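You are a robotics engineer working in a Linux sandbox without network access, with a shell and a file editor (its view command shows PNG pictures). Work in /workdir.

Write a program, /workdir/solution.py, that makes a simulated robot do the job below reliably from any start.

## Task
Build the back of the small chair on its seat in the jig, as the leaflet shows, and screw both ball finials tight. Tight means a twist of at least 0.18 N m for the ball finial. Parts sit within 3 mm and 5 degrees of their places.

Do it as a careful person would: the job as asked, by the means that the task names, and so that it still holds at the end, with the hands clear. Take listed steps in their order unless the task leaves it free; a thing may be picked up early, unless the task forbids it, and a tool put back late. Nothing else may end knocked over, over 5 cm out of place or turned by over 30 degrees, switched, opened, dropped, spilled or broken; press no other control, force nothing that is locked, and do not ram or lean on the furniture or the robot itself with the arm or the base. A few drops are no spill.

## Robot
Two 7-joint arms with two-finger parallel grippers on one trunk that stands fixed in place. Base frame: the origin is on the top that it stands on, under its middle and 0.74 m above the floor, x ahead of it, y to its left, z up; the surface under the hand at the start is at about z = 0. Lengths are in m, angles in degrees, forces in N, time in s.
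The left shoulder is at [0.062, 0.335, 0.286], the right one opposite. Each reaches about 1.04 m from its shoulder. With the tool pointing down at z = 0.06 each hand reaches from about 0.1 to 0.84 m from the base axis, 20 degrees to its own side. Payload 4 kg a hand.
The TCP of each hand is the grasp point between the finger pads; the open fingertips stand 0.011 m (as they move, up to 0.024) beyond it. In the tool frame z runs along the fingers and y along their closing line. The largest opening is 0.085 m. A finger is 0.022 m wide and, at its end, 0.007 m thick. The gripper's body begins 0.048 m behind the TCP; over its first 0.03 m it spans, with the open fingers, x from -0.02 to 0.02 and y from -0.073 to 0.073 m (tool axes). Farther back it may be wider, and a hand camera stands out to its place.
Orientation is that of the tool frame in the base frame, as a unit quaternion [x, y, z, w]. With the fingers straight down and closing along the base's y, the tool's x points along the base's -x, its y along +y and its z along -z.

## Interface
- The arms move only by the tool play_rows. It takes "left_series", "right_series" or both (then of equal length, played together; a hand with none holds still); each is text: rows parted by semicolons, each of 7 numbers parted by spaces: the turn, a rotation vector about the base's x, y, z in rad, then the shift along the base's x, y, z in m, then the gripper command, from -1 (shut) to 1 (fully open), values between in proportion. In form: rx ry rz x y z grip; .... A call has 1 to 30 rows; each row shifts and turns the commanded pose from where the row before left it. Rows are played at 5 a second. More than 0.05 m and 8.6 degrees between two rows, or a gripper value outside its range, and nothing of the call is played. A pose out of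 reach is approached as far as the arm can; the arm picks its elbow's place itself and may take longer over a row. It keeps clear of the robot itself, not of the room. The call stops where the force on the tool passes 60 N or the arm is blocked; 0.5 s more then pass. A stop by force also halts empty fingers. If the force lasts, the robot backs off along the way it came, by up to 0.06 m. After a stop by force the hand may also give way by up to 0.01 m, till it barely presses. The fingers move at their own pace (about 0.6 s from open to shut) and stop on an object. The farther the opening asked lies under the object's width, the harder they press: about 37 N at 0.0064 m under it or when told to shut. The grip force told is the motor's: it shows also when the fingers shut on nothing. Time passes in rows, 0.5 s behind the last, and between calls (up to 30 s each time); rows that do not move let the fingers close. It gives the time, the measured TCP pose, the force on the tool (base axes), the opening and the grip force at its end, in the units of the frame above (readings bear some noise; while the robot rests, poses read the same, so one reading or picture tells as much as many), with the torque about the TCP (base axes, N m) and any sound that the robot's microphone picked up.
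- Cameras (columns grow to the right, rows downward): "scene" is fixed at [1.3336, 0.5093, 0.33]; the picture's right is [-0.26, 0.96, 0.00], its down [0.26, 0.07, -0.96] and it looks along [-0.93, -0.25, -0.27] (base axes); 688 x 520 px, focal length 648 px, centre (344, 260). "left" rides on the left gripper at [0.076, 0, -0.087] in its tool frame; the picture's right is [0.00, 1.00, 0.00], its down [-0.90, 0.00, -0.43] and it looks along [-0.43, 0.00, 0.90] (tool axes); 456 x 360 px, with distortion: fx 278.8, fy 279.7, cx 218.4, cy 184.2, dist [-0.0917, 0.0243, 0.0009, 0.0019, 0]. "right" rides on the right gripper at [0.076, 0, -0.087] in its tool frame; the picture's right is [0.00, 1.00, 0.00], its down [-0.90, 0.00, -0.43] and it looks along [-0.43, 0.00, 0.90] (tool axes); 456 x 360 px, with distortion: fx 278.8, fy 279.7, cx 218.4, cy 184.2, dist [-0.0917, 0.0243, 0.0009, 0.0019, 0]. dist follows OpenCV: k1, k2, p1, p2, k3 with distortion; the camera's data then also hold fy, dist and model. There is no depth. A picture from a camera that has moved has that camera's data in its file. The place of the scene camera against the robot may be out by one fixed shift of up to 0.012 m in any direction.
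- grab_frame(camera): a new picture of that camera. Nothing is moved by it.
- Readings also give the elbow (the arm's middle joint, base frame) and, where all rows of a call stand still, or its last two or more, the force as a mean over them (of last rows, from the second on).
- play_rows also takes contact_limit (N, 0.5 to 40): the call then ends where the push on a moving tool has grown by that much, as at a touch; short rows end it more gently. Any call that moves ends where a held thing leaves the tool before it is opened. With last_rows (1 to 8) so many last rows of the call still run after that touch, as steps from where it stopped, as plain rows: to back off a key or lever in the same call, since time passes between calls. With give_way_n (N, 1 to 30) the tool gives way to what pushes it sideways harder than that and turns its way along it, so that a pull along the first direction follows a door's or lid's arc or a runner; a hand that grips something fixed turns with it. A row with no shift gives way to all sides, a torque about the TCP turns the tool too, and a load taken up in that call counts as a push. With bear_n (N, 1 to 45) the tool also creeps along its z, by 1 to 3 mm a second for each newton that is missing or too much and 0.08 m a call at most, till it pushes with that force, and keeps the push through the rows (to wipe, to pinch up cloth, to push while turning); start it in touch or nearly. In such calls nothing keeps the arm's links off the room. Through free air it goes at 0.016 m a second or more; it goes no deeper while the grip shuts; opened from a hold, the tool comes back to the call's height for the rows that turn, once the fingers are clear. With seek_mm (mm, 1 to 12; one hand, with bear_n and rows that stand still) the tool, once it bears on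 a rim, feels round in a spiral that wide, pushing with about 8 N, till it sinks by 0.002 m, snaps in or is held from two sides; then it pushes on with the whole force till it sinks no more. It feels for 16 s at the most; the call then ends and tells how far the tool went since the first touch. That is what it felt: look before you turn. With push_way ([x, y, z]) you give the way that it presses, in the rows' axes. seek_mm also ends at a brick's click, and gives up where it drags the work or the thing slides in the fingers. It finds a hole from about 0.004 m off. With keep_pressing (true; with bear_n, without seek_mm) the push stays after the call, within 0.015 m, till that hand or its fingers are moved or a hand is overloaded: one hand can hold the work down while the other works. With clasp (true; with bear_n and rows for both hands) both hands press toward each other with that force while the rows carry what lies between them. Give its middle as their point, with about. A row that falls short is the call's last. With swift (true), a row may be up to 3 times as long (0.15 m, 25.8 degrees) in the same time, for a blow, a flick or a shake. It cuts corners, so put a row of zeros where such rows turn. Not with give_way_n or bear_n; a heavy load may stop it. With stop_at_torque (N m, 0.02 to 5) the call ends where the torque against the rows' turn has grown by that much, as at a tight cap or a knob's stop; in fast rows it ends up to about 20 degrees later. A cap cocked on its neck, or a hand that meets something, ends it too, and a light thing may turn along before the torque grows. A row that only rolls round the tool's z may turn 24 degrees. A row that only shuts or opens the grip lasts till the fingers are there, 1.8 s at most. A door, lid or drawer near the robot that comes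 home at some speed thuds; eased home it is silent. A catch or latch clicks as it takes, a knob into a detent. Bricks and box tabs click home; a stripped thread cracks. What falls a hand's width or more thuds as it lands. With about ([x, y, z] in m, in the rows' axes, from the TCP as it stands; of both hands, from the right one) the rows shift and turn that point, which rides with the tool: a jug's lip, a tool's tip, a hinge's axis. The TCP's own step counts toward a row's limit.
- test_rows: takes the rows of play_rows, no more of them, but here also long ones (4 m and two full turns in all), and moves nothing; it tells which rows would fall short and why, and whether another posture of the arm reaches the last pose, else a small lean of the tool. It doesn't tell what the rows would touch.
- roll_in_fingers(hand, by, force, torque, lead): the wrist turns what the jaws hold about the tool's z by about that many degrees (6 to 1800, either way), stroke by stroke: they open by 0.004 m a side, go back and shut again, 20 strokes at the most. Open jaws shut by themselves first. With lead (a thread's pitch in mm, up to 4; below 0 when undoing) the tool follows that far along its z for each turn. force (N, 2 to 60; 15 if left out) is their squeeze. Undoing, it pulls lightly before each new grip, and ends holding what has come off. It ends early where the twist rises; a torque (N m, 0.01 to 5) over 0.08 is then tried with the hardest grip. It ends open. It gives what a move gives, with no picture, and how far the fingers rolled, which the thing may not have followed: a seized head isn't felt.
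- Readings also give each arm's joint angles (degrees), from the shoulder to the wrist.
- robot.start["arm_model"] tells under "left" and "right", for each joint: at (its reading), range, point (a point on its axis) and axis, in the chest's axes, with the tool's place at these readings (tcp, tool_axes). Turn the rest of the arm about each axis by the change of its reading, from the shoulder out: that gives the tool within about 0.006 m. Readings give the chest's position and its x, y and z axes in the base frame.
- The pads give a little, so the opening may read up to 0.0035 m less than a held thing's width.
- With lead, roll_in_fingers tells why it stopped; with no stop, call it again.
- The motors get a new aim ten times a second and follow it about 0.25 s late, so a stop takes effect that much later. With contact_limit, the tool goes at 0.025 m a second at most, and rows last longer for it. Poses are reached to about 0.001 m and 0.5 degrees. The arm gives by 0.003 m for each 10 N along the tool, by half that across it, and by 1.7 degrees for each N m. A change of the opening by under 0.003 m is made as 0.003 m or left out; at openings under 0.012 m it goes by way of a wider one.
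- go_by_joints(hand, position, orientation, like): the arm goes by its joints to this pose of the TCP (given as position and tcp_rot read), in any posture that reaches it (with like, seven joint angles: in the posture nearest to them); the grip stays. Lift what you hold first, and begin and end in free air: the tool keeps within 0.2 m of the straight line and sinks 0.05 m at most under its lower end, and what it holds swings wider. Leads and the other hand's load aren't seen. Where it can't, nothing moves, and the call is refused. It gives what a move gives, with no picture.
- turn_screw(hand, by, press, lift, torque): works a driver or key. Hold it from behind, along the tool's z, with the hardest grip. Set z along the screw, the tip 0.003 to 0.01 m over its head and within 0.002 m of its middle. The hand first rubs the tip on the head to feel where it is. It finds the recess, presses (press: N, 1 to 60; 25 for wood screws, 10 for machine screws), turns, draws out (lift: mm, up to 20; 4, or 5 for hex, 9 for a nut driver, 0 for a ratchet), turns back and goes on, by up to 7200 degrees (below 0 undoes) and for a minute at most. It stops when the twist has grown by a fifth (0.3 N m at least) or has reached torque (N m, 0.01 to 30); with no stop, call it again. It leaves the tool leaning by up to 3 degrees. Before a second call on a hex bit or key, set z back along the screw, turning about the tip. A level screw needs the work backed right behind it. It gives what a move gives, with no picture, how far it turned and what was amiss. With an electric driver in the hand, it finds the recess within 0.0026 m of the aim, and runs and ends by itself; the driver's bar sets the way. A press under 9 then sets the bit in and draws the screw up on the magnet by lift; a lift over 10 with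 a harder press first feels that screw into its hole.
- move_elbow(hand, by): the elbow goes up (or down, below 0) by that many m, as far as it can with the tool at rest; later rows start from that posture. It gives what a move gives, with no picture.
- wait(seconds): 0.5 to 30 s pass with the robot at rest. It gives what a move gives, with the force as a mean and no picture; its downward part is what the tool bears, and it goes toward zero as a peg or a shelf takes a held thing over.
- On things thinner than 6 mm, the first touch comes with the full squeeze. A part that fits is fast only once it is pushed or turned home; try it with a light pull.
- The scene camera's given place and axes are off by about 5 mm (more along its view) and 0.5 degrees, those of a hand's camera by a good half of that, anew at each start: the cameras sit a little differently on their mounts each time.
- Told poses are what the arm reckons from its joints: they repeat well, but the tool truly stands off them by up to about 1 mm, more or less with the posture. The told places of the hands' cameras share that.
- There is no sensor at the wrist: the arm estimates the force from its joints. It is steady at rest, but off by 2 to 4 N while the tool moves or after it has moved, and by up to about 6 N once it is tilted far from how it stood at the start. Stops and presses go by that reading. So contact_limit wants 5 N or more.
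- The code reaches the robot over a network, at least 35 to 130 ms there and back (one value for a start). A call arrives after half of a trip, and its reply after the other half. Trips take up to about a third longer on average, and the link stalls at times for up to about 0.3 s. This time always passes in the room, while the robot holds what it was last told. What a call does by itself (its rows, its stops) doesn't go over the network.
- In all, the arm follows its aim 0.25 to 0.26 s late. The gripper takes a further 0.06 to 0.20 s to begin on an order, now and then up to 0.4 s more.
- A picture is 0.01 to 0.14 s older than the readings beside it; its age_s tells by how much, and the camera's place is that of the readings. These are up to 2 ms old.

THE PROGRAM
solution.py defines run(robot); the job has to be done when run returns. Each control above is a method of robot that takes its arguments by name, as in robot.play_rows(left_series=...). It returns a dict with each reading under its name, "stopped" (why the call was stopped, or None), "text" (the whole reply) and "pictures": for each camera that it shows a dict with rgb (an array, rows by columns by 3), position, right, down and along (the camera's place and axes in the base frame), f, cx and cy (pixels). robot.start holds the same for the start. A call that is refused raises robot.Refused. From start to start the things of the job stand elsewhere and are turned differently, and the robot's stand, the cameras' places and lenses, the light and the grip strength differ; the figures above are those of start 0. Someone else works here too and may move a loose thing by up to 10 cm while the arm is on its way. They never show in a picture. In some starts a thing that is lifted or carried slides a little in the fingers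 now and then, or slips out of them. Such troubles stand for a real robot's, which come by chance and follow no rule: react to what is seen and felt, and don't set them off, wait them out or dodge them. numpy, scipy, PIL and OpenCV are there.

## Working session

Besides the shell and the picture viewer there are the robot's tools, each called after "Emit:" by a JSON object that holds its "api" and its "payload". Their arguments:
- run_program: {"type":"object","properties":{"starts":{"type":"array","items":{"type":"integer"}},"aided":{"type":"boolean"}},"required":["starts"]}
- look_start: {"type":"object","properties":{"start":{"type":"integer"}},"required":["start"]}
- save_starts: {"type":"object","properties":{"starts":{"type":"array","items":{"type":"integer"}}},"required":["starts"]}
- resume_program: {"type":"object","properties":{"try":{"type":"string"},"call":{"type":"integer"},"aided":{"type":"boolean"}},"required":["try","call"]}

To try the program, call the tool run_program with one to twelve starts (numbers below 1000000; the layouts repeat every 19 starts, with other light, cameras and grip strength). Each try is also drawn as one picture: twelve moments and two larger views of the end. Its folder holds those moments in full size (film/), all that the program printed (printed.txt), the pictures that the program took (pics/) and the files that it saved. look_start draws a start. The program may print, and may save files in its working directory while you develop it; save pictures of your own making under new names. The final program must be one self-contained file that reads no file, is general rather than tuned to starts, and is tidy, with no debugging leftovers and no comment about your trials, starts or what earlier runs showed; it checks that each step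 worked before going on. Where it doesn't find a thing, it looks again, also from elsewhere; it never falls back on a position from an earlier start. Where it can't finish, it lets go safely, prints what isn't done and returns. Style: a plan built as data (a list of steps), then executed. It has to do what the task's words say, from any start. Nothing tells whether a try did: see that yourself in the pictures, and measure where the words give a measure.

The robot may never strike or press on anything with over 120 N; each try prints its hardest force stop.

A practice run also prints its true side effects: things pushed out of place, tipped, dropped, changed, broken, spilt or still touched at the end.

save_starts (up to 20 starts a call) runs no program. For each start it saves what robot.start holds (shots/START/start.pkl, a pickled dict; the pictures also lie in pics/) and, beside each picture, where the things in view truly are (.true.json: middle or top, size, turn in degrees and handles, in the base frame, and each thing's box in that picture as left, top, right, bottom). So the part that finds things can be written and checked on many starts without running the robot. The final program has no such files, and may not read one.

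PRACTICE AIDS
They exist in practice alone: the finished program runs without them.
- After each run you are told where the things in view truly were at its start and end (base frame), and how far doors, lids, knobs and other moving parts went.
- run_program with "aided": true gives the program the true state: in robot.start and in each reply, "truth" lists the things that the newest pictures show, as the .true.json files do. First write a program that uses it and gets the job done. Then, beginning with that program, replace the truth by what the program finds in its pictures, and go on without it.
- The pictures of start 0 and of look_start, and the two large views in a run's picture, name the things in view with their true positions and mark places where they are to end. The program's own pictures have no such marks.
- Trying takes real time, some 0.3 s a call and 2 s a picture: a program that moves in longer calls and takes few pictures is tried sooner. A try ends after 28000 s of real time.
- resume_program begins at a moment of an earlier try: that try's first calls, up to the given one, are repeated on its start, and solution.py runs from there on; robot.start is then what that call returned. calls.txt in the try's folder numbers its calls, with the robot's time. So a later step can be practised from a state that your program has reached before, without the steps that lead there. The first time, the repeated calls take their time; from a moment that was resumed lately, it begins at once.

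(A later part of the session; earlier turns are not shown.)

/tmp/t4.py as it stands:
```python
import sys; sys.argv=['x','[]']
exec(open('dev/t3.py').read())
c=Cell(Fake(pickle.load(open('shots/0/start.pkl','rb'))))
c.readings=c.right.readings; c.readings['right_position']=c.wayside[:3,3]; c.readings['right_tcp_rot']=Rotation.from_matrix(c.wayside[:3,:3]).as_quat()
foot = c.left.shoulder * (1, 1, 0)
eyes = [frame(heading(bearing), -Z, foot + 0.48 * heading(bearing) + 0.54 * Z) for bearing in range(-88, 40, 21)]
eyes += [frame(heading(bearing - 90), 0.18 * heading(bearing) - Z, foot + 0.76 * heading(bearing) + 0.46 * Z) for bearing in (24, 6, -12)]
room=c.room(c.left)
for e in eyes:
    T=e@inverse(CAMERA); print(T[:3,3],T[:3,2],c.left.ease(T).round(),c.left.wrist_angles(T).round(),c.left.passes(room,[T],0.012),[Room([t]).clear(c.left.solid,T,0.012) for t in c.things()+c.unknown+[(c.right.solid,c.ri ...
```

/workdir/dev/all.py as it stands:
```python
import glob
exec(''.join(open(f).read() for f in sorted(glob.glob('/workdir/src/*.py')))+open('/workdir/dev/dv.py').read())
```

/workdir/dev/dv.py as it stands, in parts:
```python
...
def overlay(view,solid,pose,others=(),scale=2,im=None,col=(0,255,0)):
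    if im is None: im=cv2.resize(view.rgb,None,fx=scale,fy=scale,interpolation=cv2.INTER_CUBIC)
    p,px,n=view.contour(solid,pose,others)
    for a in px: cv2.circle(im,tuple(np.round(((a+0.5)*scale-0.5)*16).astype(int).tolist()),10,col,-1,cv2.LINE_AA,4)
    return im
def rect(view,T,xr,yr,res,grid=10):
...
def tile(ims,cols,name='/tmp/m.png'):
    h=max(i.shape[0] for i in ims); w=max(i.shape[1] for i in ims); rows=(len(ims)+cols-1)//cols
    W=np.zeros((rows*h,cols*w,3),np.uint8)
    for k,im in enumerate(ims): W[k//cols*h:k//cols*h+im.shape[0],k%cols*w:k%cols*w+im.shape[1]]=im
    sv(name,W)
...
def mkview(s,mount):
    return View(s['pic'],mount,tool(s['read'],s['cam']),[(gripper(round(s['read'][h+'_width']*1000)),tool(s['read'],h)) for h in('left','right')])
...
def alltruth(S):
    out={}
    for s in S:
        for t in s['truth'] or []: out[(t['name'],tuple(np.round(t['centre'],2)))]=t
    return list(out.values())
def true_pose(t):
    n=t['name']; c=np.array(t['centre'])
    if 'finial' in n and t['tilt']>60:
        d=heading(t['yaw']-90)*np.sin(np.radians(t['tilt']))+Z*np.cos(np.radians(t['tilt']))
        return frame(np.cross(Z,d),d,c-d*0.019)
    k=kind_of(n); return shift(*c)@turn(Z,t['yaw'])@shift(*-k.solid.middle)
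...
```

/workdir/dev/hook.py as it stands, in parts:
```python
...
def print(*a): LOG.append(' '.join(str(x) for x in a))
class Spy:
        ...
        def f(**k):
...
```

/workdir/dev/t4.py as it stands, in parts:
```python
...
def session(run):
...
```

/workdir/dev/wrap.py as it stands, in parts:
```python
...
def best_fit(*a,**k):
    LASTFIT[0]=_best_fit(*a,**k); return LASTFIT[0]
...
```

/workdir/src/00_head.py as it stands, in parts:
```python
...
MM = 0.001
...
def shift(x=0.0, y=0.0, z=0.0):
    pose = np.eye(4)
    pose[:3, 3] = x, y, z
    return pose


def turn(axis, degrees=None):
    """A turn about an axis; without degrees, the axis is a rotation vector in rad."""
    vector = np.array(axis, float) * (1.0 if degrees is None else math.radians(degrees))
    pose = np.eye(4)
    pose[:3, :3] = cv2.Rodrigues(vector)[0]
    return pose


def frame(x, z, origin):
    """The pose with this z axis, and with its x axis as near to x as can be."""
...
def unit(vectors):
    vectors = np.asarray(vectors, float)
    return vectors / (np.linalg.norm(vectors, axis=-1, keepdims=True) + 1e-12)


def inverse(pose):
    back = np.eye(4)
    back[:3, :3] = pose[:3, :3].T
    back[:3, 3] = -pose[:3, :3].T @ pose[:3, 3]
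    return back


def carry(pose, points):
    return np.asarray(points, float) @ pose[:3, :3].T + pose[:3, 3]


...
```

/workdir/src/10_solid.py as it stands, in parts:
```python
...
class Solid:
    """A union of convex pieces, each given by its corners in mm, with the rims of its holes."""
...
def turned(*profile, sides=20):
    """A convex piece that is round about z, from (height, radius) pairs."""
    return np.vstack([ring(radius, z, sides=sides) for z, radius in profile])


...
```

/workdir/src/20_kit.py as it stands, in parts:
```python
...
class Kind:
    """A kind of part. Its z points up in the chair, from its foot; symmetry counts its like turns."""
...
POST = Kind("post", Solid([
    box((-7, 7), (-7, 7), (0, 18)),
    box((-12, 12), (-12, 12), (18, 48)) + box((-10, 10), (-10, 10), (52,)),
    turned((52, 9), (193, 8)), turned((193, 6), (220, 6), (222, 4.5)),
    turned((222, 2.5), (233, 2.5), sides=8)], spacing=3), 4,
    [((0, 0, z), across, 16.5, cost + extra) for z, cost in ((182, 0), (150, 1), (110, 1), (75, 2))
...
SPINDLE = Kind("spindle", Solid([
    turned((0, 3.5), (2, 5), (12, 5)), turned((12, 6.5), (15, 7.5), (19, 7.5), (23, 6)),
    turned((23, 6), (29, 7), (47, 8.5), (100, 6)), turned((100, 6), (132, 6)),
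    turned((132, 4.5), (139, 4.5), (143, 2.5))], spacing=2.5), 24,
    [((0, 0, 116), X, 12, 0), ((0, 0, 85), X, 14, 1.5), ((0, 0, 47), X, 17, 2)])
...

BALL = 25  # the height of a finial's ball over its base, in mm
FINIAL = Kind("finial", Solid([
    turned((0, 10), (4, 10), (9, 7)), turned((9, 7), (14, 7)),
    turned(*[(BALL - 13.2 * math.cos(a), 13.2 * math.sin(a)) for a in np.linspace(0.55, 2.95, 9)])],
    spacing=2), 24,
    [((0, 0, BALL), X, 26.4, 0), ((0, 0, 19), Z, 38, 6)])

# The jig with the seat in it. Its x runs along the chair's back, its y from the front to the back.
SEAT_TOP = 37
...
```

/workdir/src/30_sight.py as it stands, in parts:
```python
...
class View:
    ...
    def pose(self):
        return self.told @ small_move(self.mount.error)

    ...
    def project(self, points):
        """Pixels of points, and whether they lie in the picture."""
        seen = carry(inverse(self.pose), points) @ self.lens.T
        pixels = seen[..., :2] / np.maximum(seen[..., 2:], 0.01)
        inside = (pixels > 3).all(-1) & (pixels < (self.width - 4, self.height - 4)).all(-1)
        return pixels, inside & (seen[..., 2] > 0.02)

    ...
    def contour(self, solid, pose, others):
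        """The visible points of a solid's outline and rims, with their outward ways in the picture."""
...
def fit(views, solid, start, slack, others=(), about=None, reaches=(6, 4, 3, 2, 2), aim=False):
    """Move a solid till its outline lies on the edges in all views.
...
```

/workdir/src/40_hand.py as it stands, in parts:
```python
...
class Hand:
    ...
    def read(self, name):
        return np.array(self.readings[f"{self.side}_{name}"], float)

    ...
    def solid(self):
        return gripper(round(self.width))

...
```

```bash
cd /workdir; grep -h "confirm finial" runs/023_*/printed.txt | cut -c1-100 | head -12; cat > /tmp/a.py <<'E'
import sys; sys.argv=sys.argv[:1]
exec(open('dev/t4.py').read())
ims=[]
for r in('023_start3','023_start5','023_start8'):
    S,L,M,jig=session(r)
    n=[int(re.match(r'\s+\[(\d+)',l)[1]) for l in L if 'confirm finial' in l][0]
    ss=[s for s in S if int(s['tag'])<=n][-3:]; V=[mkview(s,M['left']) for s in ss]
    t=min(tru(alltruth(ss),'finial'),key=lambda t:np.linalg.norm(V[0].project(np.array(t['centre']))[0]-(218,110)))
    P=true_pose(t); f=fit(V,FINIAL.solid,P,[6]*3+[10]*3); print(t,f.quality,err(FINIAL,f.pose,[t]))
    for v in V:
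        c=v.project(np.array(t['centre']))[0].astype(int); im=overlay(v,FINIAL.solid,f.pose,scale=6)
        ims.append((255*(im[(c[1]-36)*6:(c[1]+36)*6,(c[0]-36)*6:(c[0]+36)*6]/255.)**0.7).astype(np.uint8))
tile(ims,3)
E
python3 /tmp/a.py
```

```text
   [353 561s] confirm finial True q0.64 n244 err[-1.   0.3 -0.6] tilt83/84
   [414 830s] confirm finial True q0.76 n231 err[-0.4  0.1  0.2] tilt0/1
   [450 888s] confirm finial True q0.75 n231 err[-0.6 -0.2  0. ] tilt0/1
   [488 958s] confirm finial True q0.77 n224 err[-0.5 -0.5  0.1] tilt0/1
   [524 1018s] confirm finial True q0.74 n230 err[-0.6 -0.4  0.1] tilt0/1
   [564 1090s] confirm finial True q0.74 n223 err[-0.6 -0.4  0.1] tilt0/1
   [602 1137s] confirm finial False q0.23 n227 err[ -5.2  10.4 -12. ] tilt2/0
   [661 1254s] confirm finial False q0.42 n120 err[  -6.4 -289.9 -260.5] tilt3/98
   [446 702s] confirm finial True q0.66 n241 err[ 1.3  0.1 -0.1] tilt83/80
   [507 962s] confirm finial True q0.63 n234 err[ 0.7 -0.5 -0.7] tilt0/1
   [544 1023s] confirm finial True q0.67 n234 err[ 0.8  0.4 -0.4] tilt0/1
   [580 1090s] confirm finial True q0.74 n225 err[ 0.6 -0.   0.8] tilt0/1
{'name': 'ball finial', 'centre': [0.64, 0.457, 0.013], 'size': [0.027, 0.026, 0.038], 'yaw': 57.0, 'tilt': 83, 'foot_top_z': [-0.002, 0.028]} 0.6531923193945794 finial d[ 1.3  0.1 -0.1] ax2.4 up81
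{'name': 'ball finial', 'centre': [0.606, 0.303, 0.013], 'size': [0.027, 0.026, 0.038], 'yaw': 65.0, 'tilt': 83, 'foot_top_z': [-0.002, 0.028]} 0.6233296493773887 finial d[-0.5 -0.4 -0.6] ax1.4 up82
{'name': 'ball finial', 'centre': [0.644, 0.518, 0.013], 'size': [0.027, 0.026, 0.038], 'yaw': -59.0, 'tilt': 83, 'foot_top_z': [-0.002, 0.028]} 0.6920301069238505 finial d[-0.2  0.1 -0.4] ax6.8 up76
```

View /tmp/m.png

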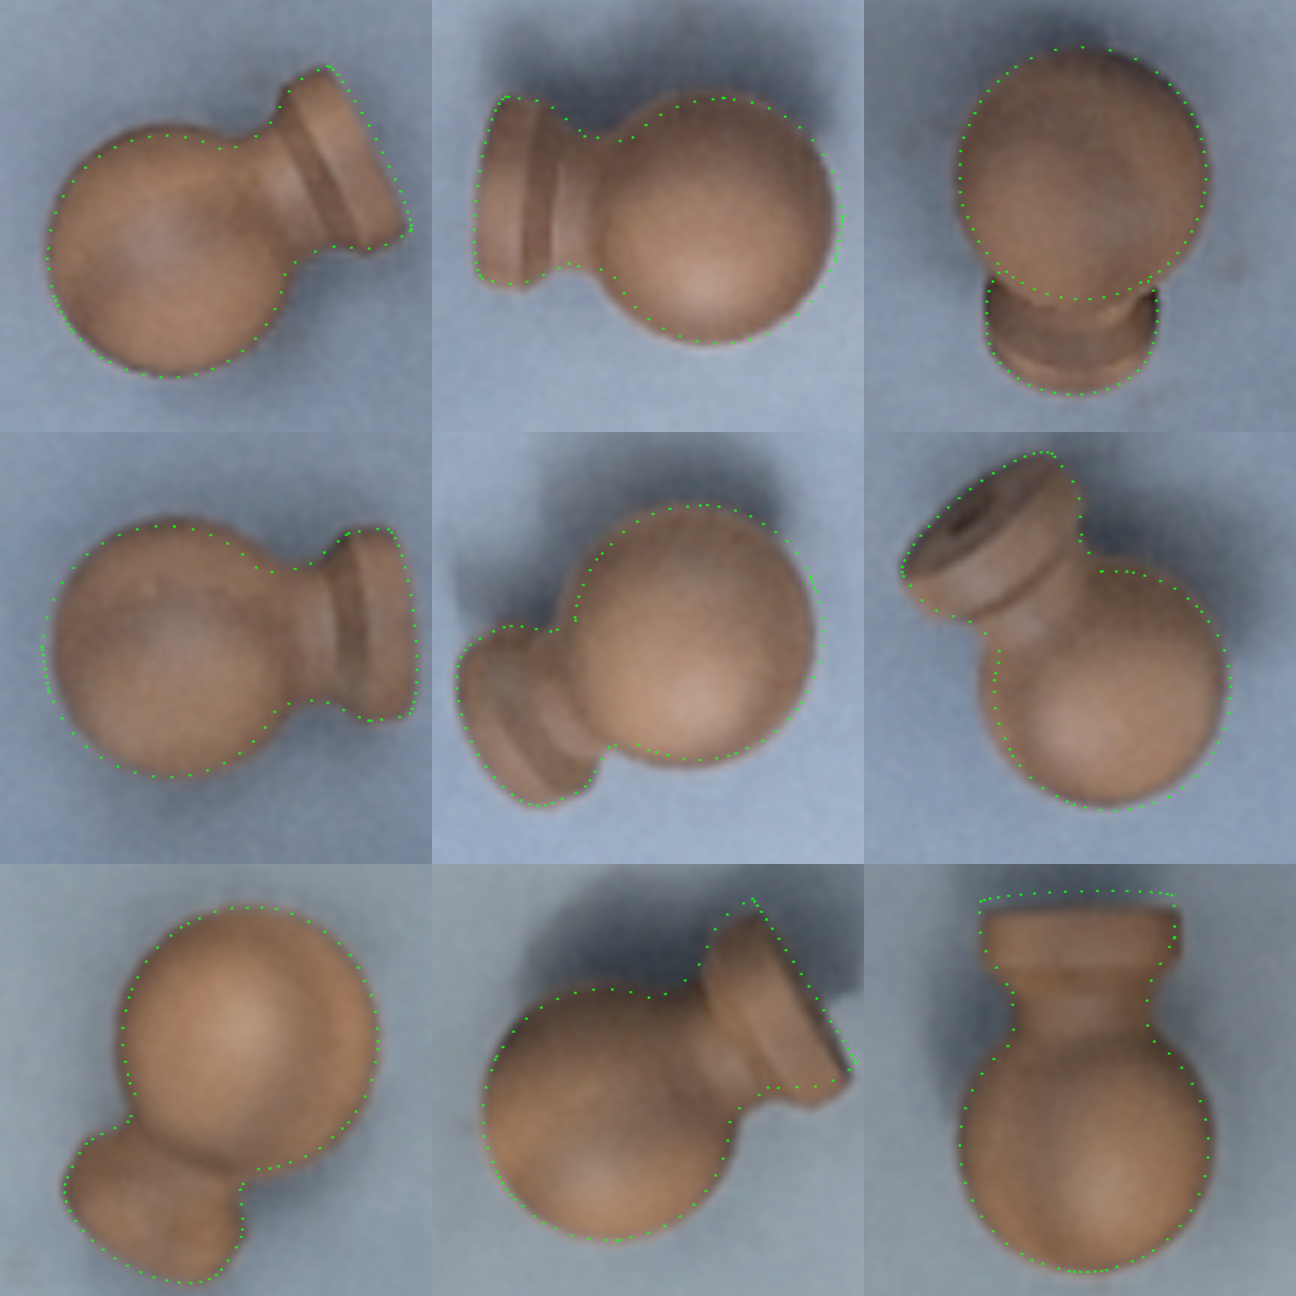

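```bash
cd /workdir; cat > /tmp/a.py <<'E'
import sys; sys.argv=sys.argv[:1]
exec(open('dev/t4.py').read())
D=[]
for r in('023_start2','023_start3','023_start5','023_start8'):
    S,L,M,jig=session(r)
    for n in [int(re.match(r'\s+\[(\d+)',l)[1]) for l in L if 'confirm finial True' in l][:2]:
        ss=[s for s in S if int(s['tag'])<=n][-3:]; V=[mkview(s,M['left']) for s in ss]
        t=min(tru(alltruth(ss),'finial'),key=lambda t:np.linalg.norm(V[0].project(np.array(t['centre']))[0]-(218,110)))
        D.append((V,true_pose(t)))
def model(B,R,r0,h0,h1,rn): return Solid([turned((0,r0),(h0,r0),(h1,rn)),turned((h1,rn),(14,rn)),turned(*[(B-R*math.cos(a),R*math.sin(a)) for a in np.linspace(0.55,2.95,9)])],spacing=2)
def score(p):
    m=model(*p); F=[fit(V,m,P,[3]*3+[5]*3,reaches=(4,3,2,2)) for V,P in D]; return np.mean([f.quality for f in F]),[round(f.quality,2) for f in F],[round(np.degrees(np.arccos(f.pose[2,2]))) for f in F]
p=np.array([24,13.5,10,5,8,7.]); best=score(p); print(best)
for it in range(2):
    for i,s in enumerate((.5,.25,.25,1,1,.4)):
        for d in(1,-1):
            q=p.copy(); q[i]+=d*s; sc=score(q)
            if sc[0]>best[0]+0.001: best,p=sc,q; break
print(p,best)
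E
python3 /tmp/a.py
```

```text
(np.float64(0.8469639369374389), [0.86, 0.89, 0.84, 0.73, 0.81, 0.86, 0.91, 0.87], [83, 0, 81, 1, 84, 1, 81, 1])
[23.5  13.75 10.    5.    8.    7.4 ] (np.float64(0.8760682560771119), [0.92, 0.91, 0.89, 0.77, 0.85, 0.87, 0.92, 0.87], [83, 0, 82, 2, 83, 1, 82, 1])
```

```bash
cd /workdir; python3 - <<'E'
import re
s=open('src/20_kit.py').read()
a=s.index('BALL = 25'); b=s.index('# The jig with the seat')
s=s[:a]+'''FINIAL = Kind("finial", Solid([
    turned((0, 10), (5, 10), (8, 7.3)), turned((8, 7.3), (14, 7.3)),
    turned(*[(24 - 13.6 * math.cos(a), 13.6 * math.sin(a)) for a in np.linspace(0.55, 2.95, 9)])],
    spacing=2), 24,
    [((0, 0, 24), X, 27, 0), ((0, 0, 19), Z, 37.5, 6)])

'''+s[b:]
open('src/20_kit.py','w').write(s)
E
grep -n BALL src/*.py; cat > /tmp/a.py <<'E'
import sys; sys.argv=sys.argv[:1]
exec(open('dev/t4.py').read())
def strip(v,k,P,L,W=26,res=0.2):
    eye=v.pose[:3,3]; ax=P[:3,2]; n=unit(np.cross(ax,np.cross(eye-P[:3,3],ax)))
    T=frame(ax,n,P[:3,3]); im=rect(v,T,(-8,L+8),(-W,W),res,0)
    pts,_,_=v.contour(k.solid,P,[]); w=carry(P,pts); d=w-eye; hit=eye+d*(((P[:3,3]-eye)@n)/(d@n))[:,None]; u=carry(inverse(T),hit)/MM
    for a in u: cv2.circle(im,(int((a[0]+8)/res),int((W-a[1])/res)),1,(0,255,0),-1)
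    for z in range(0,L,20): cv2.putText(im,str(z),(int((z+8)/res),12),0,0.4,(255,255,0),1); im[:20,int((z+8)/res)]=255
    return im
ims=[]
for r,name,k,Ln in(('025_start8','confirm post True',POST,233),('023_start3','confirm spindle True',SPINDLE,143)):
    S,L,M,jig=session(r)
    n=[int(re.match(r'\s+\[(\d+)',l)[1]) for l in L if name in l][-1 if k is POST else 0]
    ss=[s for s in S if int(s['tag'])<=n][-3:]; V=[mkview(s,M['left']) for s in ss]
    t=[t for t in tru(alltruth(ss),k.name) if t['tilt']>45][0]; c=np.array(t['centre'])
    G=[frame(np.cross(Z,d),d,c)@turn(Z,y)@shift(*-k.solid.middle) for d in map(heading,range(0,360,6)) for y in ((0,45) if k is POST else (0,))]
    f=best_fit(V,k.solid,G,[6]*3+[10]*3,[]); print(f.quality)
    ims+=[strip(v,k,f.pose,Ln,18,0.16) for v in V]
tile(ims,1)
E
python3 /tmp/a.py
```

```text
0.6897656819954037
0.8955178924929634
```

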